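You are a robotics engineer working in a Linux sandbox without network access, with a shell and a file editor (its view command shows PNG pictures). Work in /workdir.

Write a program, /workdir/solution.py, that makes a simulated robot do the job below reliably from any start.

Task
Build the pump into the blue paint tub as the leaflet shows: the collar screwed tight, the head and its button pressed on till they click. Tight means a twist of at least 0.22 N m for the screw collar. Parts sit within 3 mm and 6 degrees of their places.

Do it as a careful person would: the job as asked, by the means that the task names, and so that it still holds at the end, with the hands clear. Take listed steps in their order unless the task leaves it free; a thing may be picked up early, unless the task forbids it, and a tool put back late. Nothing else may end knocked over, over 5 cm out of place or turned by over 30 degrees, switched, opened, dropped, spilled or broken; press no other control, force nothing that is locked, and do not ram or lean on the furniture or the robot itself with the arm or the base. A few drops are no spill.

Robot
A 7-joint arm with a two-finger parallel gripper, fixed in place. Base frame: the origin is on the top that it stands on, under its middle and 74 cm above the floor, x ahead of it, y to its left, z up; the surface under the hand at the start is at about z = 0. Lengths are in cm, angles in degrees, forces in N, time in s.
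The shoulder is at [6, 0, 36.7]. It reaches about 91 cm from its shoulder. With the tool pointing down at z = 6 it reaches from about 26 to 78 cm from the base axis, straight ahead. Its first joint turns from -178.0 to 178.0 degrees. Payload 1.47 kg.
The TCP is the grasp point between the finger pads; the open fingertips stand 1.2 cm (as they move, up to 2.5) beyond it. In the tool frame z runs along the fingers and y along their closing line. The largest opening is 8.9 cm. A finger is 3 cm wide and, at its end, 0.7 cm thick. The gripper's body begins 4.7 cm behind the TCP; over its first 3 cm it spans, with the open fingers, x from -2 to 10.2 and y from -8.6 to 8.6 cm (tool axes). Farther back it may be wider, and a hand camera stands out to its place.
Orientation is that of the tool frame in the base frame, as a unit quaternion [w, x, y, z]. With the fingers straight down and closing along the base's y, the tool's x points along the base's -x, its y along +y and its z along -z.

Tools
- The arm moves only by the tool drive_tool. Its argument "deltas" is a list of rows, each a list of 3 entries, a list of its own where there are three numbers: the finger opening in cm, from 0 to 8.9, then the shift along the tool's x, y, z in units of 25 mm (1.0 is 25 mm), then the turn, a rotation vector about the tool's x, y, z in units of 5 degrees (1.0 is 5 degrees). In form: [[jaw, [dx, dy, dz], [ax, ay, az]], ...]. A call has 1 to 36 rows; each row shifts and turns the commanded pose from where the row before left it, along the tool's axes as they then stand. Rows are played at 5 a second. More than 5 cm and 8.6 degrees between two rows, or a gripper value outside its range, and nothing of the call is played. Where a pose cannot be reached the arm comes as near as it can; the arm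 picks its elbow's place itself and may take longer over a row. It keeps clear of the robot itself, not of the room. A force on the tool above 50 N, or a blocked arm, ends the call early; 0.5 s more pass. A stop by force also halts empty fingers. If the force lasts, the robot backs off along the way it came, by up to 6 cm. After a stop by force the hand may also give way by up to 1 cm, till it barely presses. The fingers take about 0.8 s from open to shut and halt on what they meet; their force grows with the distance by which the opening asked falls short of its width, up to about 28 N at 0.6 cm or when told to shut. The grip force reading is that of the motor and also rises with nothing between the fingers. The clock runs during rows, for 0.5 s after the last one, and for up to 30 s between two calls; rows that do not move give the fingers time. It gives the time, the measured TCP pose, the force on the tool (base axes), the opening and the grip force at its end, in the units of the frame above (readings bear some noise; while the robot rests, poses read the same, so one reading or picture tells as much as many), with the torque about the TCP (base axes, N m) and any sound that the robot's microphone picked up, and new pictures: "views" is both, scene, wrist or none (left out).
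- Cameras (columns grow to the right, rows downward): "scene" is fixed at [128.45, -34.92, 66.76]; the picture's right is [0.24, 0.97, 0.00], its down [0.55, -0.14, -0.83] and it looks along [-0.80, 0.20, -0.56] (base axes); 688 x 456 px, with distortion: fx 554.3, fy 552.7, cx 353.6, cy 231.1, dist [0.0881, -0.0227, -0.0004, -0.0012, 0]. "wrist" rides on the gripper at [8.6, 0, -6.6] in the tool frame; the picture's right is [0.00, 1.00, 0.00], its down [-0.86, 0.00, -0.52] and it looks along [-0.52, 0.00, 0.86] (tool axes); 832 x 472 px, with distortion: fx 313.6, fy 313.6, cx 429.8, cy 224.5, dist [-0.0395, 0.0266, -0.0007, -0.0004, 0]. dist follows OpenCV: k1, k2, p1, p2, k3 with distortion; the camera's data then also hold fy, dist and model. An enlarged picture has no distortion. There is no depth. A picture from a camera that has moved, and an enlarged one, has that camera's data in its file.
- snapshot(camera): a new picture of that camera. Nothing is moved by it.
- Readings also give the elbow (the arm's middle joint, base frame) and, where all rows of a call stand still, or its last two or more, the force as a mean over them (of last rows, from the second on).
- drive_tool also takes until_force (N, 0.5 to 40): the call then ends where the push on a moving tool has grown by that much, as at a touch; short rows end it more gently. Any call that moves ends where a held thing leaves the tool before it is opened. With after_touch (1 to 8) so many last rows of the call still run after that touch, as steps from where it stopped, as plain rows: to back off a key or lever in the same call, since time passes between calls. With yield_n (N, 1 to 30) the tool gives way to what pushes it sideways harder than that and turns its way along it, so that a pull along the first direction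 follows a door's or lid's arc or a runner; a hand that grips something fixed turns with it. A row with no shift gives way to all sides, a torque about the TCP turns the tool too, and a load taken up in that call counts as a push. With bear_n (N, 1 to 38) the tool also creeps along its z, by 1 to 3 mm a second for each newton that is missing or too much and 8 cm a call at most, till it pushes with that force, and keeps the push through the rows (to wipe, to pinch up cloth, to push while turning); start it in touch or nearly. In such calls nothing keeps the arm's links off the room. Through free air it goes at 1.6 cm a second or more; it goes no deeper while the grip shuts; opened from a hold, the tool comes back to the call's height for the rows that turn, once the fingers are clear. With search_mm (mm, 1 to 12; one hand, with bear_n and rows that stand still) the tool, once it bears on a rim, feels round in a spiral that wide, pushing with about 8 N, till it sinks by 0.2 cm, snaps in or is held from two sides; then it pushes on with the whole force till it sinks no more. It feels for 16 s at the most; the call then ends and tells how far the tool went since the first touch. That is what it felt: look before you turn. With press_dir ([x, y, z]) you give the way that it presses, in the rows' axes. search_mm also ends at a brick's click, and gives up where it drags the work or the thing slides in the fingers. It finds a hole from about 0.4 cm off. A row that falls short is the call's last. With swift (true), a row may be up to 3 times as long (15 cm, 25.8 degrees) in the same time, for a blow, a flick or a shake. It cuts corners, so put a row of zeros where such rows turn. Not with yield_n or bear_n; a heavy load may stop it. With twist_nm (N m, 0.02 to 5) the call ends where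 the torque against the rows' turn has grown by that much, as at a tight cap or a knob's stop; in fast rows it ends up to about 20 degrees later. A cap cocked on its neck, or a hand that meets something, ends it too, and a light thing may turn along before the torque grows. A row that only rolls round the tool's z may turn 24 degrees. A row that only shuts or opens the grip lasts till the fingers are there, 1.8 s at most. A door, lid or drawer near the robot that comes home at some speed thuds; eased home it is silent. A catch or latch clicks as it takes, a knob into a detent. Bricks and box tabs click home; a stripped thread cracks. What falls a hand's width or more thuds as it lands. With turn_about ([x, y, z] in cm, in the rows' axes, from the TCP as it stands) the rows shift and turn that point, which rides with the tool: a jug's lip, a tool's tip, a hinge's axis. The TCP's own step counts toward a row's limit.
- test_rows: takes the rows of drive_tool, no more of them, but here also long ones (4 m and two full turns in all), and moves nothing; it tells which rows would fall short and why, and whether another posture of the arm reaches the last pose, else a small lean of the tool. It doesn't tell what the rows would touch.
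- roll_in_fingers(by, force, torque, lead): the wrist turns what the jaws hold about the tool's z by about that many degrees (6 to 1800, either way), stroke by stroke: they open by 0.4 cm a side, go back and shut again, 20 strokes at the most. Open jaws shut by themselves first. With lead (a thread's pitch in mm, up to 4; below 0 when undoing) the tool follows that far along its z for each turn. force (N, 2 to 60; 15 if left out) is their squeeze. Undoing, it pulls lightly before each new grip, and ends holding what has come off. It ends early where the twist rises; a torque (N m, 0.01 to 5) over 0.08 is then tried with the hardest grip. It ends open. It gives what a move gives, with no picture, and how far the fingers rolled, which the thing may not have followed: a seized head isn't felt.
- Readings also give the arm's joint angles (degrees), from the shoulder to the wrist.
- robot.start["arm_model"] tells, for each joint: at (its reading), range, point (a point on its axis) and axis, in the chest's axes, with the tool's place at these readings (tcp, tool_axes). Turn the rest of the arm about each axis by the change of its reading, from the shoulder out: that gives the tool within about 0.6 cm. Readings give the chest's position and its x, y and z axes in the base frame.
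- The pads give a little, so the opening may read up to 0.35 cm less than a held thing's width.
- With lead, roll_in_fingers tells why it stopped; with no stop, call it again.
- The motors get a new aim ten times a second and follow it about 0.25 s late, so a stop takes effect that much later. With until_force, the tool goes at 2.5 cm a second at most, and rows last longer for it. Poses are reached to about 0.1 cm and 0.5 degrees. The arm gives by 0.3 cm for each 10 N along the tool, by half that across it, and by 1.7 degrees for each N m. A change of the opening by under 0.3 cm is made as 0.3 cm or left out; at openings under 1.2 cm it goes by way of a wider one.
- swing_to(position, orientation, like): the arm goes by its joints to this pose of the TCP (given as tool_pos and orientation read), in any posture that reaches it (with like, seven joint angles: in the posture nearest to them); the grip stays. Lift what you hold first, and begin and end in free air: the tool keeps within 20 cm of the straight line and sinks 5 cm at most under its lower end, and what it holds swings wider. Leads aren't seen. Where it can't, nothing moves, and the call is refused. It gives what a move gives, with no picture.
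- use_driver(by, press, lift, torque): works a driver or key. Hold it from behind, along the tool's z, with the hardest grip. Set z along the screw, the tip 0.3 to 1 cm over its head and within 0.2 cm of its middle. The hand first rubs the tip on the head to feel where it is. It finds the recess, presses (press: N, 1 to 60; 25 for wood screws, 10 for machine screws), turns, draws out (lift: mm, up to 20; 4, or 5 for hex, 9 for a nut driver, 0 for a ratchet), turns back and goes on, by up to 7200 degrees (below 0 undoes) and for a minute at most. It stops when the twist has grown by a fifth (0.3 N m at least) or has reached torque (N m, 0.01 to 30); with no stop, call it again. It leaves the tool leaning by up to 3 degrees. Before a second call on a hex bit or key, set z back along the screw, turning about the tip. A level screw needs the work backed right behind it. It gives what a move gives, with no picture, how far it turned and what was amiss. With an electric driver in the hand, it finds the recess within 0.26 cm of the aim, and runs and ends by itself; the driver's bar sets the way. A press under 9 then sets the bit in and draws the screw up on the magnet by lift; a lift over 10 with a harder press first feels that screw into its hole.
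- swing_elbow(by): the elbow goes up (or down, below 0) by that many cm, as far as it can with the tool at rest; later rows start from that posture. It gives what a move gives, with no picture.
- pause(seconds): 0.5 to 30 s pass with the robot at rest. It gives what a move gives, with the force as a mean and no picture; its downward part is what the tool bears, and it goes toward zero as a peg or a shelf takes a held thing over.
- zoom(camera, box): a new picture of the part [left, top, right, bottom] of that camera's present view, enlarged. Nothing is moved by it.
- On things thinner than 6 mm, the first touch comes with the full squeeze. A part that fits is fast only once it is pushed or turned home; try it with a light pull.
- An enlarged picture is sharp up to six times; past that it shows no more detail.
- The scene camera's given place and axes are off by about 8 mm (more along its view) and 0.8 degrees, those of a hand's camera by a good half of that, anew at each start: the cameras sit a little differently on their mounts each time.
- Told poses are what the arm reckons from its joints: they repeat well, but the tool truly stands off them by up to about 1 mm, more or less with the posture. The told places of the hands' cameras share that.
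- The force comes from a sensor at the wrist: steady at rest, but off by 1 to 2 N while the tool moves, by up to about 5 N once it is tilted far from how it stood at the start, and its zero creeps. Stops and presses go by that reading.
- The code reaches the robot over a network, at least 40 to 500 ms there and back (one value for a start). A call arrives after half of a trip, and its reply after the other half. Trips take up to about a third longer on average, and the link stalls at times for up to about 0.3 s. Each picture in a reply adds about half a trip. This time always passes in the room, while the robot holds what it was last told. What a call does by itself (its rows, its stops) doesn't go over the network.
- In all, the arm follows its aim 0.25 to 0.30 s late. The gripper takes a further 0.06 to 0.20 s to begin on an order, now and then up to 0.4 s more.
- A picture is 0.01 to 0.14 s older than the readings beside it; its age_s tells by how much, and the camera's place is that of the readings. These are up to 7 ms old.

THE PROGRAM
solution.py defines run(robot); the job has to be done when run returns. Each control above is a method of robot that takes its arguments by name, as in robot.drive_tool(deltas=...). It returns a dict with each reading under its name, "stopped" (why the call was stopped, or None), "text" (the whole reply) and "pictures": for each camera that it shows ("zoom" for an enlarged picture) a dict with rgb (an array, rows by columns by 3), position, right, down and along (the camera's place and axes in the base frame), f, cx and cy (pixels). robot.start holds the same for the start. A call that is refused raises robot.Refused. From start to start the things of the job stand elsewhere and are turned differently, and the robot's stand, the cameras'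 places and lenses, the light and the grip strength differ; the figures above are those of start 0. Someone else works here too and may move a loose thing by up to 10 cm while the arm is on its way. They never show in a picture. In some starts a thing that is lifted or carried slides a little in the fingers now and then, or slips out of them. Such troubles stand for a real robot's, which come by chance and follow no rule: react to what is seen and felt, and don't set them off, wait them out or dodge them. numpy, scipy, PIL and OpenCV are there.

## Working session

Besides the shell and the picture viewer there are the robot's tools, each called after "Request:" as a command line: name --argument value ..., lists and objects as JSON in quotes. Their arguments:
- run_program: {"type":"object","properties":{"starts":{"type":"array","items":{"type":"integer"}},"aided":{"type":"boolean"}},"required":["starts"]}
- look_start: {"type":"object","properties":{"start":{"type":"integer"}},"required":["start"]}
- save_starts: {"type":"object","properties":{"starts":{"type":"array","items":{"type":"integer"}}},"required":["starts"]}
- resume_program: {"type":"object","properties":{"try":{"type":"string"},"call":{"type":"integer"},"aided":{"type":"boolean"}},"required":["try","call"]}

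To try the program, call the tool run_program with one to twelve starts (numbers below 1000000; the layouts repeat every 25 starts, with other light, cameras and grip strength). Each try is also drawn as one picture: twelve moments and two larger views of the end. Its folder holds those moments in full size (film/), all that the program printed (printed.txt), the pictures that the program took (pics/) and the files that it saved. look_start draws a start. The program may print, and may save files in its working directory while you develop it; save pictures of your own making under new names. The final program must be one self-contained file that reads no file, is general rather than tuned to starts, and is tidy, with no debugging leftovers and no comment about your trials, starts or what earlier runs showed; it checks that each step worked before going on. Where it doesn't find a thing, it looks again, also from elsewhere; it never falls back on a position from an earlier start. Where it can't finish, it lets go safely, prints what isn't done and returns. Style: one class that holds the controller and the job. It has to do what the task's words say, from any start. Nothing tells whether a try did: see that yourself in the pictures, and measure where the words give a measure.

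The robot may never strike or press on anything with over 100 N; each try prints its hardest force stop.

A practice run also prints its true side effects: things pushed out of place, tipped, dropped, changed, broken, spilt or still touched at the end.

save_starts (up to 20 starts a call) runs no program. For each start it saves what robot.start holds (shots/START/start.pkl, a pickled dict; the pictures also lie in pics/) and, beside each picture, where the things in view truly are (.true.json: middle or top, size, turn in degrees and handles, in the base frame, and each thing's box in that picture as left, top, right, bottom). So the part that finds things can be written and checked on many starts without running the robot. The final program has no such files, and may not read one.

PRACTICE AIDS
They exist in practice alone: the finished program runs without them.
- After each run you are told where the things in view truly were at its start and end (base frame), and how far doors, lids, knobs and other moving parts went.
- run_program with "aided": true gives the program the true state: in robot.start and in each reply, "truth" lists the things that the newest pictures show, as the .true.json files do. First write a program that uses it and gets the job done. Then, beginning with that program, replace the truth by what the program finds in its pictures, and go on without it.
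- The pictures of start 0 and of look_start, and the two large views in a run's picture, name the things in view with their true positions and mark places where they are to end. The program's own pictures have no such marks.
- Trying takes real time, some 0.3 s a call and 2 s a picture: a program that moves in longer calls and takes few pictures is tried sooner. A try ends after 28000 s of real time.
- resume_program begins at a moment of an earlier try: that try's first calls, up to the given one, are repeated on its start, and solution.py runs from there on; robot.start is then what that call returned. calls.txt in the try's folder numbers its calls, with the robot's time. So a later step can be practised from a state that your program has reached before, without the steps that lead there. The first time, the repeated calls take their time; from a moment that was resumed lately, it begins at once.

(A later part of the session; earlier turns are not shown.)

```bash
cd /workdir; cat dev/p6_plan.py
```

```text
    # Planning grips

    @staticmethod
    def pad_places(name, lean, limits):
        """For a lean of the tool on a part: places of the tool in the part's frame, and how well each grips.

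        limits holds the heights on the part between which the fingers stay, and the least merit of a grip.
        """
        width, (bottom, top) = GRIPS[name][:2]
        tip, turn = fingertip(width), hand_frame(0, lean)[:3, :3]
        out, up = np.meshgrid(np.arange(-1.5, 1.51, 0.1), np.arange(bottom - 1.5, top + 1.5, 0.05))
        places = np.c_[out.ravel(), 0 * out.ravel(), up.ravel()] - turn[:, 2] * (tip - 1)
        line = np.outer(np.linspace(bottom, top, 15), UP)
        x, _, z = np.moveaxis((line - places[:, None]) @ turn, 2, 0)
        inset = np.minimum(1.5 - abs(x), 1.85 - abs(z - tip + 2))
        contact = (np.clip(inset, 0, 0.5) / 0.5).mean(1) * (top - bottom)
        merit = contact / min(top - bottom, 2.2)
        merit = np.minimum(merit, 0.9 + 0.1 * merit) + 0.03 * inset.max(1).clip(0, 1.5) - 0.02 * abs(x).min(1)
        corners = places[:, None] + np.array([[-1.5, 0, tip], [1.5, 0, tip], [-1.5, 0, -2], [1.5, 0, -2]]) @ turn.T
        rim = np.stack([(np.array([side, 0, limits[1]]) - places) @ turn for side in np.linspace(-1.6, 1.6, 5)], 1)
        clear = ~np.any((abs(rim[..., 0]) < 1.5) & (rim[..., 2] < tip), 1) | (limits[1] > 50)
        good = (corners[..., 2].min(1) >= limits[0]) & clear & (merit > limits[2])
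        merit += 0.01 * places[:, 2] * (1 if limits[1] < 50 else -1)
        return places[good], corners[good], merit[good]

    @staticmethod
    def past_spout(grips):
        """Whether the fingers, with the tool at these poses in the head's frame, shut past its spout."""
        x, y, z = np.moveaxis(moved(np.linalg.inv(grips), np.linspace([1.9, 0, 2.45], [7, 0, 2.1], 18)), -1, 0)
        beside = np.hypot(np.maximum(abs(x) - 1.5, 0), np.maximum(z - fingertip(GRIPS["head"][0]), 0)) > 0.62
        return np.all(beside | (abs(y) < 1.2) | (abs(y) > 5), -1)

    def grips(self, name, limits, step):
        """Ways to grip a part where it lies: the tool in the part's frame, and a cost for each."""
        part, found, costs = self.things[name], [], []
        angles = np.arange(0, 360, step)
        for lean in np.arange(-180, 180, 10):
            tools = part @ spin(angles) @ hand_frame(0, lean)
            turns = list(spin(angles)[(abs(tools[:, 2, 1]) < 0.14) & (tools[:, 2, 2] < -0.4)])
            places, corners, merit = self.pad_places(name, lean, limits) if turns else ([], [], [])
            for turn in turns if len(places) else []:
                lowest = (corners @ (part @ turn)[2, :3]).min(1) + part[2, 3]
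                clear = self.past_spout(turn @ hand_frame(0, lean, places)) if name == "head" else True
                options = [np.where(clear & (lowest > floor + 0.15), merit, -1) for floor in (0, PLATE, 2.2)]
                if name in ("barrel", "piston"):
                    ends = np.percentile(places[:, 2], [15, 40]), np.percentile(places[:, 2], [60, 85])
                    options += [np.where(places[:, 2] < end, options[0], -1) for end in ends[0]]
                    options += [np.where(places[:, 2] > end, options[0], -1) for end in ends[1]]
                for best in {option.argmax() for option in options if option.max() > 0}:
                    found.append(turn @ hand_frame(0, lean, places[best]))
                    costs.append(3 * (1.1 - merit[best]) + (lean_of(part @ found[-1]) / 50 - 3.6) ** 2)
        return np.array(found).reshape(-1, 4, 4), np.array(costs)

    def rate(self, frames, opening, rise, skip=()):
        """For tool poses that are entered from rise above: the posture up there, and a cost (infinite if unfit)."""
        gap = np.min([self.hand_room(raised(frames, rise * k), opening, skip) for k in (0, 0.1, 0.25, 0.5, 1)], 0)
        cost = np.where(gap > 0.1, 0.25 / (gap.clip(0.1, 1.5)), np.inf)
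        angles, free = np.zeros((len(frames), 7)), np.isfinite(cost)
        if free.any():
            below, strain = self.postures(frames[free])
            angles[free], more = self.postures(raised(frames[free], rise), below)
            clear = np.minimum(self.arm_room(below), self.arm_room(angles[free])) > 0.5
            cost[free] += np.where(clear, np.maximum(strain, more), np.inf)
        return angles, cost

    @staticmethod
    def repeats(frames, tried):
        """For each tool pose, how many of those tried before are turned much like it."""
        return sum(np.linalg.norm(turn_between(frames, each), axis=1) < 25 for each in tried)

    @staticmethod
    def release_height(name, grip):
        """How high a part's origin is when it is let go: on its seat, or as near as the fingers can take it."""
        seat, rim, _ = LEVELS[name]
        tip = fingertip(GRIPS[name][0])
        return max(seat, rim + 0.25 - moved(grip, np.array([[1.5, 0, tip], [-1.5, 0, tip]]))[:, 2].min())

    def ways_in(self, name, grip):
        """For a grip on a part: tool poses that hold it over the tub, their postures and their costs."""
        height, hover = self.release_height(name, grip), LEVELS[name][2] + HOVER
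        yaws = np.array([self.label]) if name == "head" else np.arange(0, 360, 15.0)
        frames = pose(self.things["tub"][:3, 3] * [1, 1, 0] + height * UP) @ spin(yaws) @ grip
        angles, cost = self.rate(frames, GRIPS[name][0] + SPREAD, hover - height)
        sight = unit((self.lens(self.cameras["scene"])[:3, 3] - frames[:, :3, 3]) * [1, 1, 0])
        _, across, behind = np.einsum("ni,nij->jn", -sight, frames[:, :3, :3])
        cost += 0.4 * abs(across) + 1.5 * np.maximum(behind - 0.3, 0) + np.maximum(-frames[:, 2, 0], 0)
        cost += 0.5 * (self.hand_room(frames, 0, self.built) < 3)
        return raised(frames, hover - height), angles, cost + (lean_of(grip) / 70 - 2.57) ** 2 * (name != "barrel")

    def free_spots(self):
        """Three places on the table, within easy reach, that have the most room round them."""
        spots, reach = self.table, np.linalg.norm(self.table, axis=1)
        gaps = {name: self.distance(self.shape_of(name), spots + 2 * UP) for name in self.things if name != self.held}
        room = np.min([gap - 6 * (name in ("tub", "leaflet", "wall", "stand")) for name, gap in gaps.items()], 0)
        merit = np.minimum(room, 11) - (abs(reach - 49) / 14) ** 3 - np.maximum(abs(heading(spots)) - 80, 0)
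        chosen = []
        for _ in range(3):
            chosen.append(spots[merit.argmax()])
            merit -= 10 * (np.linalg.norm(spots - chosen[-1], axis=1) < 6)
        return np.array(chosen)

    @staticmethod
    def astray(name, parts):
        """A cost for setting a part down in these poses: none if it stands as it should, some if on the way to that."""
        lean = lean_of(parts)
        if name in ("ball", "spring", "sleeve"):
            return np.minimum(lean, 180 - lean) / 8 * (name != "ball")
        if name == "head":  # from a slant it falls any way; laid on its side, it stays
            return np.where(lean < 20, lean, 60 + abs(lean - 80) + 90 * abs(parts[..., 2, 0])) / 8
        return abs(lean - LOOKS[name][2][0]) / 8

    def ways_down(self, name, grip, spots):
        """For a grip on a part: tool poses over free spots that set it down as upright as may be, and so on."""
        parts = hand_frame(*grid(np.arange(0, 360, 30), TILTS)) @ np.linalg.inv(grip)
        parts[:, :3, 3] -= moved(parts, self.middle(SHAPES[name])[0])[:, 0]
        parts = raised(parts, -np.array([self.lowest(name, part) for part in parts]))
        parts = (pose(spots)[:, None] @ parts).reshape(-1, 4, 4)
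        frames = parts @ grip
        angles, cost = self.rate(raised(frames, 0.1), GRIPS[name][0] + SPREAD, RISE, [name])
        cost += np.where(self.part_room(name, raised(parts, 0.2)) > 1, 0, np.inf)
        if name == "barrel":
            again = parts @ hand_frame(0, 80, (1, 0, 11))
            again[:, :3, :3] = hand_frame(heading(parts[:, :3, 2]), 0)[:, :3, :3]
            again[:, 2, 3] = 3.5
            cost += self.rate(again, GRIPS[name][0] + SPREAD, RISE, [name])[1]
        return raised(frames, RISE), angles, cost + self.astray(name, parts)

    def plan(self, name, direct, step=15, rolls=(0,)):
        """The best grip on a loose part in which it can go straight to the tub, or else to a free spot; if any.

        It is given as the part's pose, the tool's pose in its frame at the pick and once it is held, and the posture
        over it. The grips tried lie step degrees apart, and lean sideways by the angles in rolls.
        """
        _, _, (lowest, highest), for_tub = GRIPS[name]
        ends = [pose()] + [pose(2 * self.middle(SHAPES[name])[0], (180, 0, 0))] * (name in ("spring", "sleeve"))
        limits = (for_tub, highest, 0.6 if name == "head" else 0.2) if direct else (lowest, highest, 0.1)
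        spots, options, lying = None if direct else self.free_spots(), [], self.things[name]
        for end in ends:
            self.things[name] = lying @ end
            options += self.options(name, limits, step, rolls, spots)
        self.things[name] = lying
        return min(options, key=lambda option: option[0])[1:] if options else None

    def in_the_way(self, name):
        """The loose neighbours of a part, nearest first, without which it could be gripped."""
        loose = [other for other in STEPS if other in self.things and other not in (*self.built, name)]
        gaps = {other: self.distance(self.shape_of(name), self.centre_of(other)) for other in loose}
        for other in sorted(loose, key=gaps.get)[:3]:
            frame = self.things.pop(other)
            freed = gaps[other] < 20 and (self.plan(name, True) or self.plan(name, False, *CRAMPED))
            self.things[other] = frame
            if freed:
                yield other

    def shoves(self, name):
        """Clear paths of a part over the table, each with a place for the fingertips and what they touch there.

        The places behind the part come first, then that on its top.
        """
        centre, ways = self.centre_of(name) * [1, 1, 0], level(np.arange(0, 360, 20.0))
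        skin = self.skin(self.shape_of(name)[0]).reshape(-1, 3) - centre
        ways = ways[np.argsort(-self.room(centre + 6 * ways[:, None] + 8 * UP, 0.0, [name]))]
        for gap, length, way in itertools.product((1.0, 1.9, None), (6, 9, 13), ways):
            path = pose(np.outer(np.linspace(0, length, 7), way))
            room = self.part_room(name, raised(path @ self.things[name], 0.5))
            on_table = np.any(np.linalg.norm(self.table - centre - length * way, axis=1) < 9)
            if on_table and room.min() > min(room[0] - 0.2, 0.3):
                place = ((skin @ way).min() - gap) * way + 0.6 * UP if gap else (skin[:, 2].max() - 0.3) * UP
                yield path, centre + place, [] if gap else [name]

    def plan_shove(self, name):
        """A way to shove or drag a part with the shut fingers to where it can be gripped; if any.

        It is given as the tool's first pose, the posture over that, and the shift from there as a pose.
        """
        lying, (yaws, tilts) = self.things[name], grid(np.arange(0, 360, 15), np.arange(-40, 71, 10))
        tips = hand_frame(yaws, tilts) @ pose(np.outer(np.sign(tilts), [1.5, 0, 0]) - fingertip(0) * UP)
        for path, place, skip in self.shoves(name):
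            frames, way = pose(place) @ tips, unit(path[-1, :3, 3])
            angles, cost = self.rate(frames, 0, RISE, skip)
            for step, rise in zip(path[1:], (0, 0, 0, 0, 0, RISE)):
                free = np.isfinite(cost)
                cost[free] += self.rate(step @ frames[free], 0, rise, [name])[1]
            best = np.argmin(cost - 3 * abs(frames[:, :3, 1] @ way))
            self.things[name] = pose(-way) @ path[-1] @ lying
            freed = np.isfinite(cost[best]) and (self.plan(name, True) or self.plan(name, False))
            self.things[name] = lying
            if freed:
                return frames[best], angles[best], path[-1]
        return None

    def options(self, name, limits, step, rolls, spots):
        """Grips that can be reached and then taken on to the tub, or to one of the spots; each with its cost first."""
        part, width = self.things[name], GRIPS[name][0]
        grips, cost = self.grips(name, limits, step)
        if not len(grips):
            return []
        pad = (fingertip(width) - 0.7) * UP
        picks = np.concatenate([grips @ pose(pad, (roll, 0, 0)) @ pose(-pad) for roll in rolls])
        angles, more = self.rate(part @ picks, width + SPREAD, RISE)
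        cost = more + np.add.outer(np.abs(rolls) / 10, cost).ravel()
        repeats = self.repeats(part @ picks, self.tried)
        cost += np.where((repeats > 2) & (spots is None), np.inf, 1.5 * repeats)
        astray = self.astray(name, hand_frame(0, TILTS)[:, None] @ np.linalg.inv(grips)).min(0)
        least, options, onward = cost + np.tile(astray, len(rolls)) * (spots is not None), [], {}
        for index in np.argsort(least)[:np.isfinite(cost).sum()]:
            grip = grips[index % len(grips)]
            kind = tuple((grip if name == "head" else grip[2]).ravel().round(2))
            if options and (least[index] > min(option[0] for option in options) or len(onward) > 12):
                break
            if kind not in onward:
                ways = self.ways_in(name, grip) if spots is None else self.ways_down(name, grip, spots)
                onward[kind] = ways[2].min()
            if np.isfinite(onward[kind]):
                options.append((cost[index] + onward[kind], part, picks[index], grip, angles[index]))
        return options
```

```bash
cd /workdir; cat dev/p8_job.py
```

```text
    # Handling parts

    def pick(self, name, frame, pick, grip, angles):
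        """Goes over a part, makes sure from there that it is still in its place, and lifts it."""
        self.things[name], width = frame, GRIPS[name][0]
        self.tried.append(frame @ pick)
        self.set_fingers(width + SPREAD)
        self.travel(raised(frame @ pick, RISE), angles)
        view = self.zoom_on("wrist", self.centre_of(name), self.middle(SHAPES[name])[1] + 1.5)
        frame, shown = self.pin_down(name, frame, view, self.sights)
        self.report("pick", name, frame, view)  # dev
        if shown < 0.45 or np.linalg.norm(self.centre_of(name, frame) - self.centre_of(name)) > 0.8:
            raise Setback(f"the {name} is no longer where it was")
        self.things[name], target = frame, frame @ pick
        self.settle(raised(target, RISE))
        if self.glide(raised(target, 1.5), until_force=6) or self.settle(raised(target, 1.5)):
            raise Setback(f"the fingers met something over the {name}")
        if self.glide(target, until_force=5) and self.tool[2, 3] > target[2, 3] + 0.3:
            raise Setback(f"the fingers met something beside the {name}")
        self.set_fingers(0)
        if abs(self.reading["gripper_width"] - width + 0.12) > 0.4:
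            raise Setback(f"the {name} is not between the fingers as it should be")
        self.held, self.width = name, self.reading["gripper_width"]
        self.hold = np.linalg.inv(self.tool) @ target @ np.linalg.inv(grip)
        self.glide(raised(self.tool, RISE), 6)

    def let_go(self, rise):
        self.held = None
        self.set_fingers(self.width + SPREAD)
        self.glide(raised(self.tool, rise), 6)

    def set_down(self):
        """Puts the held part on a free spot of the table."""
        self.near_seat = False
        self.travel_to_best(*self.ways_down(self.held, np.linalg.inv(self.hold), self.free_spots()))
        self.glide(raised(self.tool, -RISE - 0.3), until_force=3)
        self.let_go(RISE)

    def seat_under(self, name):
        """The built part that takes this one, and the point of it to aim at."""
        under = {"barrel": "tub", "button": "head"}.get(name, "piston" if "piston" in self.built else "barrel")
        return under, moved(self.things[under], self.top_of(under) * UP)[0]

    def aim(self, name):
        """Measures the held part and what takes it in the same pictures; gives the point to aim at if both are seen."""
        under, point = self.seat_under(name)
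        views = self.both_views((point + self.centre_of(name)) / 2, {"barrel": 8.5, "piston": 7}.get(name, 4.5))
        shift, shown = self.measure_stack(views, 0.7)
        if shown < 0.3:
            return None
        self.shift_stack(shift)
        if under != "tub":
            play = [0.1, 0.1, 0.05, 3, 3, 0] if under == "piston" else [0.1, 0.1, 0.05, 1, 1, 0]
            frame, shown = self.measure(SHAPES[under], self.things[under], views, play, 0.3, self.screens(under))
            self.things[under] = frame if shown > 0.3 else self.things[under]
        if name == "head":
            frame = self.measure_part(name, self.things[name], views, [0.2, 0.2, 0.2, 2, 2, 8], 0.3)[0]
            self.hold = self.hold @ spin(heading(frame[:3, 0] @ self.things[name][:3, :3]))
        frame, shown = self.see_held(views)
        self.report("held", name, frame, shown, views)  # dev
        if shown < {"ball": 0.15, "spring": 0.3}.get(name, 0.45):
            return None
        self.hold, self.things[name] = np.linalg.inv(self.tool) @ frame, frame
        return self.seat_under(name)[1]

    def see_held(self, views):
        """The held part's pose and its support: as it was gripped, unless it plainly slid or swung between the pads."""
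        name, best = self.held, (-1.0, None, 0.0)
        shape, screens, pad = SHAPES[name], self.screens(name), (fingertip(GRIPS[name][0]) - 1) * UP
        fast, sunk = [0.01, 0.05, 0.01, 0, 0, 0], [0.01, 0.05, 0.5, 0, 0, 0]
        free = [0.5, 0.05, 0.5] + ([0, 0, 0] if name == "ball" else [1, 6, 1])
        trials = [(0.0, fast, 0, 0), (0.05, sunk, 1.0, 0), (0.05, sunk, 2.2, 0), (0.15, free, 0, 0)]
        trials += [(0.15, free, slack, swing) for slack in (1.0, 2.2) for swing in (0, 10, -10, 22, -22)]
        for handicap, play, slack, swing in trials:
            if best[0] < 0.85 - handicap - abs(swing) / 100 and not (swing and name == "ball"):
                guess = self.tool @ pose(pad, (0, swing, 0)) @ pose(-pad) @ self.hold
                frame, shown = self.measure(shape, guess, views, play, slack, screens, self.tool[:3, :3])
                score = np.dot([0.7, 0.3], [self.support(shape, frame, [view], screens) for view in views])
                handicap += 0.15 * max(0.0, frame[2, 3] - self.things[name][2, 3])
                handicap *= 1.8 if LOOKS[name][0] == "steel" else 1  # gleams make false edges
                best = max(best, (score - handicap, frame, shown), key=lambda each: each[0])
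        return best[1:]

    def upright(self, name, place):
        """The tool pose that holds the part upright with its origin at a place."""
        part = self.tool @ self.hold
        part = pose(turn=unit(np.cross(part[:3, 2], UP)) * lean_of(part)) @ part
        if name == "head":
            part = spin(wrapped(self.label - heading(part[:3, 0]))) @ part
        part[:3, 3] = place
        return part @ np.linalg.inv(self.hold)

    def line_up(self, name):
        """Takes the held part upright over the tub; gives the place under it where it has to go down."""
        point, hover, tried = None, LEVELS[name][2] + HOVER, []
        for _ in range(4):
            if point is None:
                self.follow_tub()
                frames, angles, cost = self.ways_in(name, np.linalg.inv(self.hold))
                self.travel_to_best(frames, angles, cost + 3 * self.repeats(frames, tried))
                tried.append(self.tool)
                point = self.seat_under(name)[1]
            aside = np.cross(self.tool[:3, 1], UP) * 2.0 * (name != "barrel")
            self.settle(self.upright(name, point * [1, 1, 0] + aside + hover * UP))
            point = self.aim(name)
            if point is not None and lean_of(self.things[name]) < 3:
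                return point * [1, 1, 0]
        raise Setback(f"the {name} could not be lined up with the tub")

    def enter(self, name):
        """Lines the held part up by sight and lowers it by feel into the mouth of its place; tells if it went in."""
        place, top = self.line_up(name), LEVELS[name][2]
        self.settle(self.upright(name, place + (top + HOVER) * UP))
        entry = max(self.release_height(name, np.linalg.inv(self.hold)), top - (1.3 if name == "spring" else 0.8))
        for offset in [0 * UP, *(0.22 * level(np.arange(0, 360, 90.0)))]:
            self.settle(self.upright(name, place + offset + (top + 0.4) * UP))
            self.tare()
            self.lower(self.upright(name, place + offset + entry * UP), 14)
            self.report("entry", name, offset)  # dev
            if self.clicked or self.things[name][2, 3] < entry + 0.3:
                return True
            self.ease_off()
        self.glide(raised(self.tool, HOVER + 1), 6)
        return False

    def put_in(self, name):
        """Takes the held part down into its place and lets it go."""
        self.near_seat = True
        if not (self.enter(name) or self.enter(name)):
            raise Setback(f"the {name} did not go in")
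        height, top = self.release_height(name, np.linalg.inv(self.hold)), LEVELS[name][2]
        guide = {"barrel": "tub", "piston": "barrel", "bush": "barrel", "collar": "barrel"}.get(name, name)
        place = self.things[guide][:3, 3] * [1, 1, 0]
        if name == "head":
            self.lower(self.upright(name, place + (FASTENED[name] - 0.6) * UP), HARDEST)
        elif height < top - 0.8:
            self.lower(self.upright(name, place + height * UP), 12)
        self.report("lowered", name, height)  # dev
        self.ease_off()
        if not self.clicked:
            if self.things[name][2, 3] > height + 0.5:
                raise Setback(f"the {name} stuck on its way down")
            shift, shown = self.measure_stack(self.both_views(place + 13 * UP, 9), 0.5)
            if shown < 0.3 or abs(shift).max() > 0.8:
                raise Setback(f"the tub is no longer under the {name}")
        self.let_go(max(5.0, top + 3 - height) if name != "barrel" else RISE)

    # Working by feel

    def tare(self):
        self.zero = np.array(self.note(self.robot.pause(seconds=0.5))["force"])

    def felt(self):
        return np.array(self.reading["force"]) - self.zero

    def nudge(self, shift, roll=0):
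        """A small shift (base axes) and roll of the tool, and a rest for steady readings."""
        self.drive([[shift @ self.tool[:3, :3], roll * UP], STILL, STILL])

    def lower(self, target, most):
        """Lowers the tool to a pose and tells whether it got there or something clicked.

        Where it meets something, it presses on in small steps up to the force most, and gives way sideways.
        """
        free = self.felt()[2] < 2
        for _ in range(60):
            before = self.tool[2, 3]
            if free:
                self.glide(target, until_force=4)
            else:
                self.nudge(self.felt() * [0.012, 0.012, 0] - 0.12 * UP)
                target = pose((self.tool[:3, 3] - target[:3, 3]) * [1, 1, 0]) @ target
                self.report("press")  # dev
            if self.clicked or self.tool[2, 3] < target[2, 3] + 0.15:
                return True
            if self.felt()[2] > most or not free and self.reading["stopped"]:
                break
            free = not free and self.felt()[2] < 1 and before - self.tool[2, 3] > 0.08
        return False

    def ease_off(self):
        for _ in range(5):
            if self.felt()[2] < 2:
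                break
            self.nudge(self.felt() * [0.012, 0.012, 0.04])

    def over_stack(self, name, height, opening, yaws=np.arange(0, 360, 15.0)):
        """Takes the hand over a built part, with the wrist free to roll; gives the tool's pose at a height there."""
        place = self.things[name][:3, 3] * [1, 1, 0] + height * UP
        frames = hand_frame(yaws, 0, place)
        angles, cost = self.rate(frames, opening, RISE, STEPS)
        self.set_fingers(opening)
        self.travel_to_best(raised(frames, RISE), angles, cost + (angles[:, 6] / 40) ** 2)
        target = frames[abs(wrapped(yaws - heading(self.tool[:3, 0]))).argmin()]
        self.settle(raised(target, RISE))
        return target

    def screw_collar(self):
        """Rolls the collar down its thread, stroke by stroke, and twists it tight where it stops."""
        opening, height = GRIPS["collar"][0] + 1.4, self.things["collar"][2, 3]
        target = raised(self.over_stack("collar", height + 3.3, opening), -height)
        if self.glide(raised(target, height), until_force=6):
            raise Setback("the fingers met something beside the collar")
        tight = False
        for _ in range(14):
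            self.settle(raised(target, height))
            reply = self.note(self.robot.roll_in_fingers(by=120, force=15, torque=0.12, lead=10 * PITCH))
            self.report("rolled", reply)  # dev
            height = max(height - PITCH * reply["fingers rolled"] / 360, FASTENED["collar"] - 0.15)
            if "twist" in str(reply["stopped"]) and height < FASTENED["collar"] + 0.5:
                self.settle(raised(target, height))
                tight = self.twist_tight()
                self.set_fingers(opening)
            if tight:
                break
        self.glide(raised(self.tool, RISE), 6)
        if not tight:
            raise Setback("the collar did not come tight")

    def twist_tight(self):
        """Twists the collar, bearing on it so that the tub stays put; tells whether it took the torque."""
        self.tare()
        slack, twist = self.reading["torque"][2], 0.0
        self.set_fingers(0)
        for _ in range(20):
            push = self.felt()[2]
            roll = 0 if push < 7 else 1 if twist > 0.1 else 3
            self.nudge(self.felt() * [0.008, 0.008, 0] - np.clip((12 - push) / 30, -0.1, 0.2) * UP, roll)
            twist = min(self.reading["torque"][2], self.note(self.robot.pause(seconds=0.5))["torque"][2]) - slack
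            self.report("twist", twist, push)  # dev
            if twist > TIGHT:
                break
        self.ease_off()
        return twist > TIGHT

    def press_home(self, name):
        """Presses on the head or the button with the fingertips, ever harder, till it clicks."""
        opening = 1.2 if name == "head" else 0.0
        target = self.over_stack(name, FASTENED[name] + self.top_of(name) + fingertip(opening), opening)
        self.settle(raised(target, 1.8))
        self.tare()
        self.lower(raised(target, -0.8), HARDEST)
        self.ease_off()
        self.glide(raised(target, RISE))
        if not self.clicked:
            raise Setback(f"the {name} did not click")

    def aim_spout(self):
        """Looks whether the spout stands over the middle of the label, and turns the head till it does."""
        for _ in range(4):
            self.follow_tub()
            self.label = self.label_heading()
            view = self.look_at(self.centre_of("head"), 7, 24, skip=[*STEPS, "tub"])
            frame, shown = self.measure_part("head", self.things["head"], [view], [0.3, 0.3, 0.05, 1, 1, 8], 0.5)
            off = wrapped(self.label - heading(frame[:3, 0]))
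            self.report("spout", frame, shown, off, view)  # dev
            if shown < 0.5:
                raise Setback("the spout was not seen")
            self.things["head"] = frame
            if abs(off) < 2.5:
                return
            width, (bottom, _) = GRIPS["head"][:2]
            target = self.over_stack("head", FASTENED["head"] + bottom + fingertip(width), width + SPREAD,
                                     heading(frame[:3, 0]) + np.array([0, 180]))
            if self.glide(target, until_force=6):
                raise Setback("the fingers met something beside the head")
            self.set_fingers(0)
            self.glide(self.tool @ spin(-np.clip(off, -60, 60)), twist_nm=0.4)
            self.set_fingers(width + SPREAD)
            self.glide(raised(self.tool, RISE), 6)
        raise Setback("the spout does not stay over the middle of the label")

    # The job

    def back_off(self):
        """After a setback: up from whatever is near, and no part left in the fingers."""
        for _ in range(3):
            with contextlib.suppress(Setback, self.robot.Refused):
                self.width = self.reading["gripper_width"]
                if self.held and self.width < 0.5:
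                    self.lost[self.held] = self.things.pop(self.held)[:3, 3]
                    self.held = None
                if self.opening == 0 and (self.clicked or not self.held):
                    self.held = None
                    self.set_fingers(self.width + SPREAD)
                if self.path_room(self.angles[None])[0] < 4:
                    depth = LEVELS[self.held][2] - self.things[self.held][2, 3] if self.held and self.near_seat else 0
                    self.glide(raised(self.tool, max(depth, RISE) + HOVER), 6, until_force=15)
                if self.held:
                    self.set_down()
                return

    def fetch(self, name):
        """Picks a part up in a grip in which it can go in; till there is one, moves it or a neighbour elsewhere."""
        for _ in range(6):
            self.locate(name)
            for direct, *fineness in ((True,), (False,), (True, *CRAMPED), (False, *CRAMPED)):
                grip = self.plan(name, direct, *fineness)
                if grip:
                    self.pick(name, *grip)
                    if direct:
                        return
                    self.set_down()
                    break
            else:
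                self.make_room(name)
        raise Setback(f"no grip on the {name} lets it go in")

    def make_room(self, name):
        """Moves a loose part that keeps the fingers from this one, or else shoves this one into the open."""
        for other in self.in_the_way(name):
            self.locate(other)
            grip = self.plan(other, False) or self.plan(other, False, *CRAMPED)
            if grip:
                self.pick(other, *grip)
                self.set_down()
                return
        shove = self.plan_shove(name)
        if not shove:
            raise Setback(f"the {name} can't be gripped where it lies")
        start, angles, shift = shove
        self.set_fingers(0)
        self.travel(raised(start, RISE), angles)
        self.settle(raised(start, RISE))
        touched = self.glide(start, until_force=4)
        if self.tool[2, 3] < start[2, 3] + 0.6:
            self.nudge(-0.2 * UP * touched)
            self.glide(shift @ self.tool, until_force=12)
        self.glide(raised(self.tool, RISE), until_force=8)

    def build_in(self, name):
        """One attempt at a step of the leaflet."""
        self.follow_tub()
        loose = LEVELS[name][0]
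        heights = np.arange(FASTENED.get(name, loose), loose + 0.1, 0.5)
        if not (self.near_seat and self.in_place(name, heights)):
            self.near_seat = self.clicked = False
            if name == "head":
                self.label = self.label_heading()
            if not self.held:
                self.fetch(name)
            self.put_in(name)
            if not self.in_place(name, heights if self.clicked else heights[::-1]):
                self.lost[name] = self.things.pop(name)[:3, 3]
                raise Setback(f"the {name} is not seen in its place")
        if name in FASTENED:
            if name == "collar":
                self.screw_collar()
            elif not self.clicked:
                self.press_home(name)
            if not self.in_place(name, [FASTENED[name]]):
                raise Setback(f"the {name} is not seen all the way down")
        self.built.append(name)

    def persist(self, step, *arguments):
        """Does a step, with a new attempt after each setback; tells whether it came off."""
        for _ in range(ATTEMPTS):
            try:
                step(*arguments)
                return True
            except (Setback, self.robot.Refused) as setback:
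                print(f"setback: {setback}")
                self.back_off()
        return False

    def give_up(self):
        """Where a part is still in the fingers, lowers it till it touches something and lets it go."""
        with contextlib.suppress(Setback, self.robot.Refused):
            if self.held:
                self.glide(raised(self.tool, -self.lowest(self.held, self.things[self.held])), until_force=3)
                self.let_go(RISE)

    def build(self):
        """Does the whole job; gives what is not done."""
        if not self.persist(self.survey):
            return ["nothing is built in"]
        for name in STEPS:
            self.tried, self.near_seat, self.clicked = [], False, False
            if not self.persist(self.build_in, name):
                self.give_up()
                return [f"the {part} is not built in" for part in STEPS if part not in self.built]
        return [] if self.persist(self.aim_spout) else ["the spout is not over the middle of the label"]


def run(robot):
    undone = PumpBuilder(robot).build()
    print("Not done: " + "; ".join(undone) if undone else "The pump is built in.")
```

```bash
cd /workdir; cat dev/p7_look.py; cat dev/ov.py; cat dev/t46.py dev/t49.py
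```

```text
    # Looking

    def hand_shape(self):
        """The fingers and the gripper's body where they are now, as far as they hide things."""
        half = (GRIPS[self.held][0] if self.held else self.reading["gripper_width"]) / 2
        tip = fingertip(2 * half)
        finger = prism([(half, tip - 7), (half + 4.2, tip - 7), (half + 0.75, tip), (half, tip)], 1.55)
        return self.placed([finger, dict(finger, frame=spin(180)), slab(3.8, -6, 6, -24, -4.7)], self.tool)

    def zoom_on(self, camera, point, radius):
        """An enlarged picture of what lies within a radius of a point."""
        whole = self.cameras[camera]
        if camera == "wrist":
            whole = dict(whole, told=self.tool @ whole["told"])
        size = np.array(whole["rgb"].shape[1::-1])
        half = size * np.clip(radius * self.scale(whole, point) / size[1], 1 / 12, 1 / 2)
        centre = np.clip(self.project(whole, point), half, size - half)
        reply = self.robot.zoom(camera=camera, box=np.r_[centre - half, centre + half].round().astype(int).tolist())
        return dict(self.view_of(camera, reply["pictures"]["zoom"]), hand=self.hand_shape())

    def both_views(self, point, radius):
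        return [self.zoom_on("wrist", point, radius), self.zoom_on("scene", point, radius + 2.5)]

    def look_at(self, point, radius, distance, slant=0, side=None, yaw=None, skip=()):
        """Takes the hand's camera to a distance from a point and gives its picture of it.

        As far as the arm and the room allow, it looks from slant off the vertical, from the heading side, and with
        the hand turned to yaw. Things other than those in skip are kept out of the line of sight.
        """
        mount = self.cameras["wrist"]["told"] @ self.mounts["wrist"]
        yaws, tilts = grid(np.arange(0, 360, 20), np.arange(-32, 77, 12))
        frames = hand_frame(yaws, tilts)
        outward = -frames[:, :3, :3] @ mount[:3, :3] @ unit(np.array([0, -0.27, 1]))
        eyes = point + distance * outward
        frames[:, :3, 3] = eyes - frames[:, :3, :3] @ mount[:3, 3]
        angles, cost = self.rate(frames, self.opening, 0)
        cost += ((np.degrees(np.arccos(outward[:, 2])) - slant) / 12) ** 2 + abs(angles - self.angles).max(1) / 150
        cost += 20 * self.blocked(self.screens(*skip, self.held), point, eyes)
        cost += np.where(self.hand_room(frames, self.opening) > 2.5, 0, np.inf)
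        cost += 0 if side is None else (wrapped(heading(outward) - side) / 30) ** 2
        cost += 0 if yaw is None else (wrapped(yaws - yaw) / 20) ** 2
        self.travel_to_best(frames, angles, cost)
        return self.zoom_on("wrist", point, radius)

    def sweep(self, around, radius, slant=0):
        """Pictures that between them show the table within a radius of a point, as far as the arm reaches."""
        x, y = grid(np.arange(-12, 97, 6.0), np.arange(-96, 97, 6.0))
        spots = np.c_[x, y, 0 * x + 1.5]
        free = self.room(spots[:, None], 0.0, (*STEPS, *RACKS)) > 1
        spots = spots[free & (abs(np.hypot(x, y) - 57) < 41) & (np.hypot(x - around[0], y - around[1]) < radius)]
        views = []
        for _ in range(14):
            apart = np.linalg.norm(spots[:, None] - spots, axis=2)
            crowd = (apart < 24).sum(1)
            if crowd.max(initial=0) < (3 if views else 1):
                break
            aim = (crowd - 0.02 * (apart * (apart < 24)).sum(1) / crowd).argmax()
            seen = apart[aim] < 9
            with contextlib.suppress(Setback):
                views.append(self.look_at(spots[aim], 22, 52, slant, skip=STEPS))
                eye = self.lens(views[-1])[:3, 3]
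                seen |= self.sees(views[-1], spots, 12) & ~self.blocked(self.screens(*STEPS, *RACKS), spots, eye)
            spots = spots[~seen]
        return views

    def find_tub(self):
        """Finds the tub and the leaflet roughly; where the arm hides them, it is drawn in and turned aside."""
        start, best = self.angles, 0.0
        for turn in (None, 0, 35, -35, 70, -70):
            if turn is not None:
                goal = np.r_[start[0] + turn, DRAWN_IN, start[6]]
                with contextlib.suppress(Setback):
                    self.travel(self.chain(goal[None])[0][0], goal)
            views = [self.zoom_on(camera, 0 * UP, 1000) for camera in ("scene", "wrist")[:1 if turn is None else 2]]
            known, self.things = self.things, {name: self.things[name] for name in ("stand", "column")}
            tubs, self.things = self.find("tub", views), known
            if tubs and tubs[0][0] > 0.6:
                spans = [(60, 4, 180, 10), (4, 1.5, 9, 3), (1.5, 0.5, 3, 1)]
                score, leaflet = self.find_leaflet(views, tubs[0][1], spans)
                if score > best:
                    best = score
                    self.things.update(tub=tubs[0][1], leaflet=leaflet, wall=leaflet)
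                if score > 0.3:
                    break
        if "tub" not in self.things:
            raise Setback("the tub was not found")

    def tune_cameras(self):
        """Corrects the cameras' mounts, and the tub's place, by pictures of the tub from all round."""
        shape, tub = SHAPES["tub"], self.things["tub"]
        middle = tub[:3, 3] + 8 * UP
        views = [self.look_at(middle, 9, distance, slant, yaw=heading(middle) + turn, skip=["tub"])
                 for turn, slant, distance in ((-120, 0, 36), (-60, 25, 30), (0, 10, 40), (60, 25, 30), (120, 0, 36))]
        tub = self.fit(shape, tub, views, [3, 3, 0, 0, 0, 0], 4)
        for _ in range(2):
            tub = self.fit(shape, tub, views, [2, 2, 0.15, 0, 0, 0], 2, mount_play=[0.5] * 6)
        self.report("tuned", [self.support(shape, tub, [view]) for view in views])  # dev
        if min(self.support(shape, tub, [view]) for view in views) < 0.3:
            self.mounts["wrist"] = pose()
            raise Setback("the tub did not look the same from all sides")
        self.things["tub"] = tub
        scene = self.zoom_on("scene", middle, 12)
        for slack in (3, 0.5):
            self.fit(shape, tub, [scene], [0] * 6, slack, mount_play=[0.8, 0.8, 1.2, 0.6, 0.6, 0.6])

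    def survey(self):
        """Finds the tub and the leaflet, tunes the cameras, and maps the table."""
        self.find_tub()
        self.tune_cameras()
        views = self.sweep(self.things["tub"][:3, 3], 54)
        leaflet = self.find_leaflet(views, self.things["leaflet"], [(5, 1, 4, 2), (1, 0.25, 1.5, 0.5)])[1]
        self.things.update(leaflet=leaflet, wall=leaflet)
        for name in LOOKS:
            found = self.find(name, views) if name != "tub" else None
            if found and found[0][0] > 0.6:
                self.things[name] = found[0][1]
        self.table = self.bare_table(views)

    def bare_table(self, views):
        """Places all over the table, as far as the views show it, that are well inside its edges."""
        x, y = grid(np.arange(-12, 97, 2.5), np.arange(-96, 97, 2.5))
        spots, votes = np.c_[x, y, 0 * x], 0.0
        for view in views:
            shown = self.sees(view, spots) & ~self.blocked(self.screens(), spots, self.lens(view)[:3, 3])
            votes += shown * (self.sample(self.ground(view), self.project(view, spots[None]))[0] - 0.5)
        corners = [self.skin(piece, 8).reshape(-1, 3) for piece in self.screens("stand", "ball", "spring")]
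        hull = cv2.convexHull(np.vstack(corners)[:, :2].astype(np.float32))
        table = (votes > 0) | np.array([cv2.pointPolygonTest(hull, (x, y), False) > 0 for x, y, _ in spots])
        table = cv2.medianBlur(table.reshape(len(set(y)), -1).astype(np.uint8), 3)
        return spots[cv2.distanceTransform(table, cv2.DIST_L2, 5).ravel() * 2.5 > 12]

    def refresh(self, view, skip):
        """Brings the map up to date on the loose things that have come into a picture or have moved in it."""
        for name in LOOKS:
            if name in self.built or name in (skip, "ball"):
                continue
            known = name in self.things and self.sees(view, self.centre_of(name))
            if not known or self.support(SHAPES[name], self.things[name], [view], self.screens(name)) < 0.25:
                found = self.find(name, [view])
                if found and found[0][0] > (0.85 if known else 1.0):
                    self.things[name] = found[0][1]

    def searches(self, name):
        """Sets of pictures in which to seek a part: first where it was last, then ever farther afield."""
        tub = self.things["tub"][:3, 3]
        if name in self.things:
            self.lost[name] = self.centre_of(name)
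            self.things.pop(name)
        last = self.lost.get(name, tub) * [1, 1, 0]
        if name in self.lost:
            with contextlib.suppress(Setback):
                view = self.look_at(last, 15, 38, skip=STEPS)
                self.refresh(view, name)
                yield [view]
            yield self.sweep(last, 25)
        yield self.sweep(tub, 54, 20)
        yield self.sweep(tub, 90)

    def borne_out(self, name, frame, views):
        """The support that the best of some views gives to a resting part's pose."""
        play, screens = np.minimum(self.play_of(name, frame), SLIGHT), self.screens(name)
        return max((self.measure(SHAPES[name], frame, [view], play, 0.2, screens)[1] for view in views), default=0.0)

    def sightings(self, name):
        """Poses in which a loose part shows from close by, each with the pictures of it."""
        size = self.middle(SHAPES[name])[1]
        for views in self.searches(name):
            visited = []
            for score, guess in self.find(name, views):
                centre = self.centre_of(name, guess)
                if score < 0.45 or len(visited) > 3 or any(np.linalg.norm(centre - other) < 3 for other in visited):
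                    continue
                visited.append(centre)
                with contextlib.suppress(Setback):
                    close = self.look_at(centre, size + 2.5, 20 + size, 32)
                    others = [view for view in views if self.sees(view, centre)]
                    rough = self.find(name, [close], [guess])[:3]
                    found = [self.pin_down(name, frame, close, others) for _, frame in rough]
                    frame, shown = max(found, key=lambda each: each[1] + 0.4 * self.borne_out(name, each[0], others))
                    self.report(name, score, [(frame, shown + 1e-3)] + [e for e in found if e[0] is not frame], close)  # dev
                    if name == "piston":  # yellow makes faint edges on wood, and nothing else is yellow
                        shown += 0.2 * self.coloured(name, frame, [close])
                    if shown > 0.55 + 0.5 * self.doubt(name, frame, [close]):
                        yield frame, [close, *others]

    def locate(self, name):
        """Finds a loose part; if it seems to lie where three grips have failed, looks for it elsewhere too."""
        sighting = None
        for sighting in self.sightings(name):
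            centre = self.centre_of(name, sighting[0])
            if sum(np.hypot(*(each[:2, 3] - centre[:2])) < 3.5 for each in self.tried) < 3:
                break
        if not sighting:
            raise Setback(f"the {name} was not found")
        self.things[name], self.sights = sighting

    def report(self, *what):  # dev
        pass  # dev
  # dev
    def measure(self, shape, frame, views, play, slack, screens, axes=np.eye(3)):
        """Fits a shape to those of the views that show it; gives its pose and the best view's support."""
        fitted = self.fit(shape, frame, views, play, slack, screens, axes)
        supports = [self.support(shape, fitted, [view], screens) for view in views]
        if len(views) > 1 and min(supports) < 0.3:
            options = [self.measure(shape, frame, [view], play, slack, screens, axes) for view in views]
            return max(options, key=lambda option: option[1])
        return fitted, max(supports)

    def measure_part(self, name, frame, views, play, slack):
        """Fits a part to the views; the head also at other turns about its axis, till its spout fits too."""
        shape, screens, best = SHAPES[name], self.screens(name), (-1.0, None, 0.0)
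        if name != "head":
            return self.measure(shape, frame, views, play, slack, screens)
        for turn in sorted(np.arange(-180, 180, 4.0), key=abs):
            if best[0] < max(0.45, 0.7 - abs(turn) / 100):
                fitted, shown = self.measure(shape, frame @ spin(turn), views, play, slack, screens)
                hiding = screens + self.placed(shape[:1], fitted)
                spout = max(self.support(shape[1:], fitted, [view], hiding) for view in views)
                best = max(best, (min(shown, spout) - abs(turn) / 1000, fitted, shown), key=lambda each: each[0])
        return best[1:]

    def shift_stack(self, shift):
        for name in self.built:
            self.things[name] = pose(shift * [1, 1, 0]) @ self.things[name]

    def measure_stack(self, views, slack):
        """The shift of the tub, with what is built into it, from where the map has it; and the support for that."""
        shape = [piece for name in self.built if name not in IN_BORE for piece in self.shape_of(name)]
        frame, shown = self.measure(shape, pose(), views, [0.5, 0.5, 0, 0, 0, 0], slack, self.screens(*self.built))
        self.report("stack", frame, shown, views)  # dev
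        return frame[:3, 3], shown

    def follow_tub(self):
        """Makes sure by the scene camera that the tub still stands where it did, and finds it anew if not."""
        tub = self.things["tub"][:3, 3]
        shift, shown = self.measure_stack([self.zoom_on("scene", tub + 10 * UP, 12)], 0.6)
        if shown > 0.3 and abs(shift).max() < 0.5:
            return
        for distance, radius, slant in ((45, 20, 0), (34, 11, 25), (52, 30, 15), (34, 11, 25)):
            view = self.look_at(self.things["tub"][:3, 3] + 9 * UP, radius, distance, slant, skip=[*STEPS, "tub"])
            shift, shown = self.measure_stack([view], 1.0)
            if shown > 0.45:
                self.shift_stack(shift)
                return
            stack = {name: self.things.pop(name) for name in self.built}
            found = self.find("tub", [view])
            self.things.update(stack)
            if found and found[0][0] > 0.5:
                self.shift_stack(found[0][1][:3, 3] - self.things["tub"][:3, 3])
        raise Setback("the tub is not where it was")

    def label_heading(self):
        """The heading of the middle of the tub's label, from where its white meets the tub's blue."""
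        tub, angles = self.things["tub"][:3, 3], np.arange(0, 360, 0.5)
        wall = tub + 7 * level(angles) + np.arange(4.5, 9.6, 0.5)[:, None, None] * UP
        covered = abs(wrapped(angles[:, None] - angles)) < LABEL_HALF
        votes, weights = np.zeros(len(angles)), np.zeros(len(angles))
        view = self.zoom_on("scene", tub + 7 * UP, 9)
        for looks in range(5):
            eye = self.lens(view)[:3, 3]
            hidden = self.blocked([*self.screens("tub"), *view["hand"]], wall.reshape(-1, 3), eye)
            weight = np.clip((unit(eye - wall) * level(angles)).sum(2) - 0.25, 0, 1) * self.scale(view, tub + 7 * UP)
            weight *= ~hidden.reshape(weight.shape) & self.sees(view, wall)
            votes += (weight * (1 - 2 * self.sample(self.likeness(view, "blue"), self.project(view, wall)))).sum(0)
            weights += weight.sum(0)
            score = covered @ (votes / np.maximum(weights, 20))
            middle = heading(level(angles[score > score.max() - 0.5]).sum(0))
            if looks > 1 and score.max() - score[abs(wrapped(angles - middle)) > 4].max() > 4:
                return middle
            side = middle + (-1) ** looks * LABEL_HALF
            view = self.look_at(tub + 7 * UP + 4 * level(side), 9, 28, 50, side, skip=["tub"])
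        raise Setback("the label's ends were not seen")

    def in_bore(self, name):
        """Looks down the barrel, whose bottom is black: the ball shows as a grey disc, the spring as a grey ring."""
        view = self.look_at(self.things["barrel"][:3, 3] * [1, 1, 0] + MOUTH * UP, 2.5, 18, skip=[*STEPS, "tub"])
        barrel, shown = self.measure(SHAPES["barrel"], self.things["barrel"], [view], [0.3, 0.3, 0.05, 0, 0, 0], 0.6,
                                     self.shape_of("tub"))

        def lightness(radii, height):
            rings = barrel[:3, 3] * [1, 1, 0] + np.multiply.outer(radii, level(np.arange(0, 360, 10.0))) + height * UP
            return np.median(self.sample(view["rgb"], self.project(view, rings)).mean(2))

        radii, height = IN_BORE[name]
        share = lightness(radii, height) / lightness([1.7], MOUTH)
        self.report("bore", name, shown, share, view)  # dev
        return shown > 0.5 and 0.16 < share < 0.6

    def seated(self, name, height):
        """Looks whether a part sits on the tub's axis, upright and at a height; if so, notes its pose."""
        axis = self.things["barrel" if "barrel" in self.built else "tub"][:3, 3] * [1, 1, 0]
        frame = guess = pose(axis + (height + self.things["tub"][2, 3]) * UP) @ spin(self.label)
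        if name in IN_BORE:
            there = self.in_bore(name)
        else:
            point = axis + (height + self.top_of(name) - 1) * UP
            views = self.both_views(point, 5)
            frame, shown = self.measure_part(name, guess, views, [0.2, 0.2, 0.3, 3, 3, 8 * (name == "head")], 0.4)
            self.report("seated", name, frame, shown, views)  # dev
            off = frame[:3, 3] - guess[:3, 3]
            there = np.hypot(*off[:2]) < 0.45 and -0.4 < off[2] < 0.5 and lean_of(frame) < 7
            there = there and shown > 0.6 and self.coloured(name, frame, views) > 0.3
        if there:
            self.things[name] = frame
        return there

    def in_place(self, name, heights):
        """Whether a part sits on the tub at one of some heights, as seen from here or else from two other sides."""
        for slant in (None, 35, 50):
            if slant:
                self.follow_tub()
                top = self.things["tub"][:3, 3] + (heights[0] + self.top_of(name)) * UP
                self.look_at(top, 5, 22, slant, skip=[*STEPS, "tub"])
            if any(self.seated(name, height) for height in heights):
                return True
        return False
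exec(open('/workdir/dev/build.py').read())
from pump import *
from sv import SV
from mont import mont
import time,pickle,glob,os
np.set_printoptions(precision=2,suppress=True,linewidth=160)
NAMES={'blue paint tub':'tub','pump barrel':'barrel','valve ball':'ball','pump spring':'spring','pump piston':'piston','guide bush':'bush','lock sleeve':'sleeve','screw collar':'collar','pump head':'head','blue button':'button','leaflet':'leaflet','well rack':'well rack','peg rack':'peg rack'}
def tpose(t):
    n=NAMES[t['name']]; c=np.array(t['centre']); h=t['size'][2]
    if n=='head': return pose(c,(0,0,t['yaw']-90))@pose((-3.15,0,-1.6))
    if n=='ball': return pose(c-[0,0,.65])
    return pose(c,(0,0,t['yaw']))@pose(turn=(t['tilt'],0,0))@pose((0,0,-h/2))
def draw(b,v,shapes,k=1,col=(0,255,255)):
    im=np.ascontiguousarray(v['rgb'][:,:,::-1].clip(0,255).astype(np.uint8))
    if k!=1: im=cv2.resize(im,None,fx=k,fy=k,interpolation=cv2.INTER_CUBIC)
    for sh in shapes:
        _,px,_=b.edge_points(v,sh,[])
        for p in px: cv2.circle(im,tuple(np.round(((p+.5)*k-.5)*8).astype(int)),8,col,-1,cv2.LINE_AA,3)
    return im
class Fake:
    def __init__(s,k): s.start=pickle.load(open(f'/workdir/shots/{k}/start.pkl','rb'))
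def offline(k):
    b=PumpBuilder(Fake(k)); b.mounts['wrist']=pickle.load(open('/workdir/dev/mounts.pkl','rb'))[k][0]; return b
def state(path,start=None):
    import re
    k=int(re.search(r'start(\d+)',path).group(1)) if start is None else start
    f=Fake(k if os.path.exists(f'/workdir/shots/{k}') else 0); sp=os.path.dirname(path)+'/start.pkl'
    if os.path.exists(sp): f.start=pickle.load(open(sp,'rb'))
    b=PumpBuilder(f); d=pickle.load(open(path,'rb')); b.things['column']=pose(); d['things'].setdefault('column',pose())
    for key in('things','mounts','hold','held','built','tool','angles','opening','label','table'):
        if key in d: setattr(b,key,d[key])
    if 'angles' not in d: b.angles=b.postures(b.tool[None])[0][0]
    def revive(v):
        sm=cv2.GaussianBlur(np.asarray(v['raw'],np.float32),(0,0),.9); return dict(v,rgb=sm,tone=np.sqrt(sm+8)*24)
    return b,[revive(v) for v in d['views']],d['truth']
from ov import *
b,V,T=state(sorted(glob.glob('/workdir/runs/031_start78/*plan_spring.pkl'))[-3]); name='spring'
print(b.model['range'],b.model['point'],b.model['at'],b.model['tcp'])
c=b.centre_of(name)
yaws,tilts=grid(np.arange(0,360,10),np.arange(-75,76,5))
F=hand_frame(yaws,tilts); tip=fingertip(GRIPS[name][0])
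F[:,:3,3]=c-F[:,:3,2]*(tip-0.8)
low=moved(F,np.array([[1.5,0,tip],[-1.5,0,tip]]))[...,2].min(1)
F=raised(F,np.maximum(0,0.3-low))
A,C=b.postures(F); ok=np.isfinite(C)
for i in np.where(ok)[0]: print(yaws[i],tilts[i],A[i].round(),'hand %.1f'%b.hand_room(F[i:i+1],4.5,[name])[0],'no head %.1f'%b.hand_room(F[i:i+1],4.5,[name,'head'])[0],'arm %.1f'%b.arm_room(A[i:i+1])[0])
# wrist distance against elbow angle
for j4 in (10,15,20,23,26,30,34,40):
    a=np.array([[0,60,0,j4,0,0,0.]]); t,p,ax=b.chain(a); print(j4,np.linalg.norm(p[0,5]-p[0,1]),np.linalg.norm(p[0,6]-p[0,1]))
from ov import *
import sys
rng=np.random.default_rng(int(sys.argv[1]))
files=[]
for d in sorted(glob.glob('/workdir/runs/0[23][0189]_start*')):
    for n in STEPS[1:]:
        f=sorted(glob.glob(d+'/v*_plan_%s.pkl'%n))
        if f and os.path.exists(d+'/start.pkl'): files.append((f[0],n))
bad=[]; N=0; t0=time.time()
while time.time()-t0<520:
    f,n=files[rng.integers(len(files))]
    try: b,V,T=state(f)
    except Exception: continue
    if n not in b.things or not len(b.table): continue
    c=b.centre_of(n)*[1,1,0]
    rests=b.rests(n)[:len(LOOKS[n][2])]
    F=pose(c+rng.uniform(0,10)*level(rng.uniform(0,360)))@spin(rng.uniform(0,360))@rests[rng.integers(len(rests))]
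    if b.part_room(n,raised(F,.2)[None])[0]<0: continue
    b.things[n]=F; N+=1
    if b.plan(n,True) or b.plan(n,False) or b.plan(n,True,*CRAMPED) or b.plan(n,False,*CRAMPED): continue
    nb=next(b.in_the_way(n),None); cc=b.centre_of(n)
    gaps={o:float(b.distance(b.shape_of(o),cc)) for o in b.things if o!=n}; o=sorted(gaps,key=gaps.get)[:2]
    print(f[14:27],n,'lean %.0f'%lean_of(F),'r %.0f'%np.hypot(cc[0]-6,cc[1]),[(k,round(gaps[k],1)) for k in o],nb,flush=True)
    if not nb: bad.append((f,n,F))
print(N,len(bad)); pickle.dump(bad,open('bad%s.pkl'%sys.argv[1],'wb'))
```

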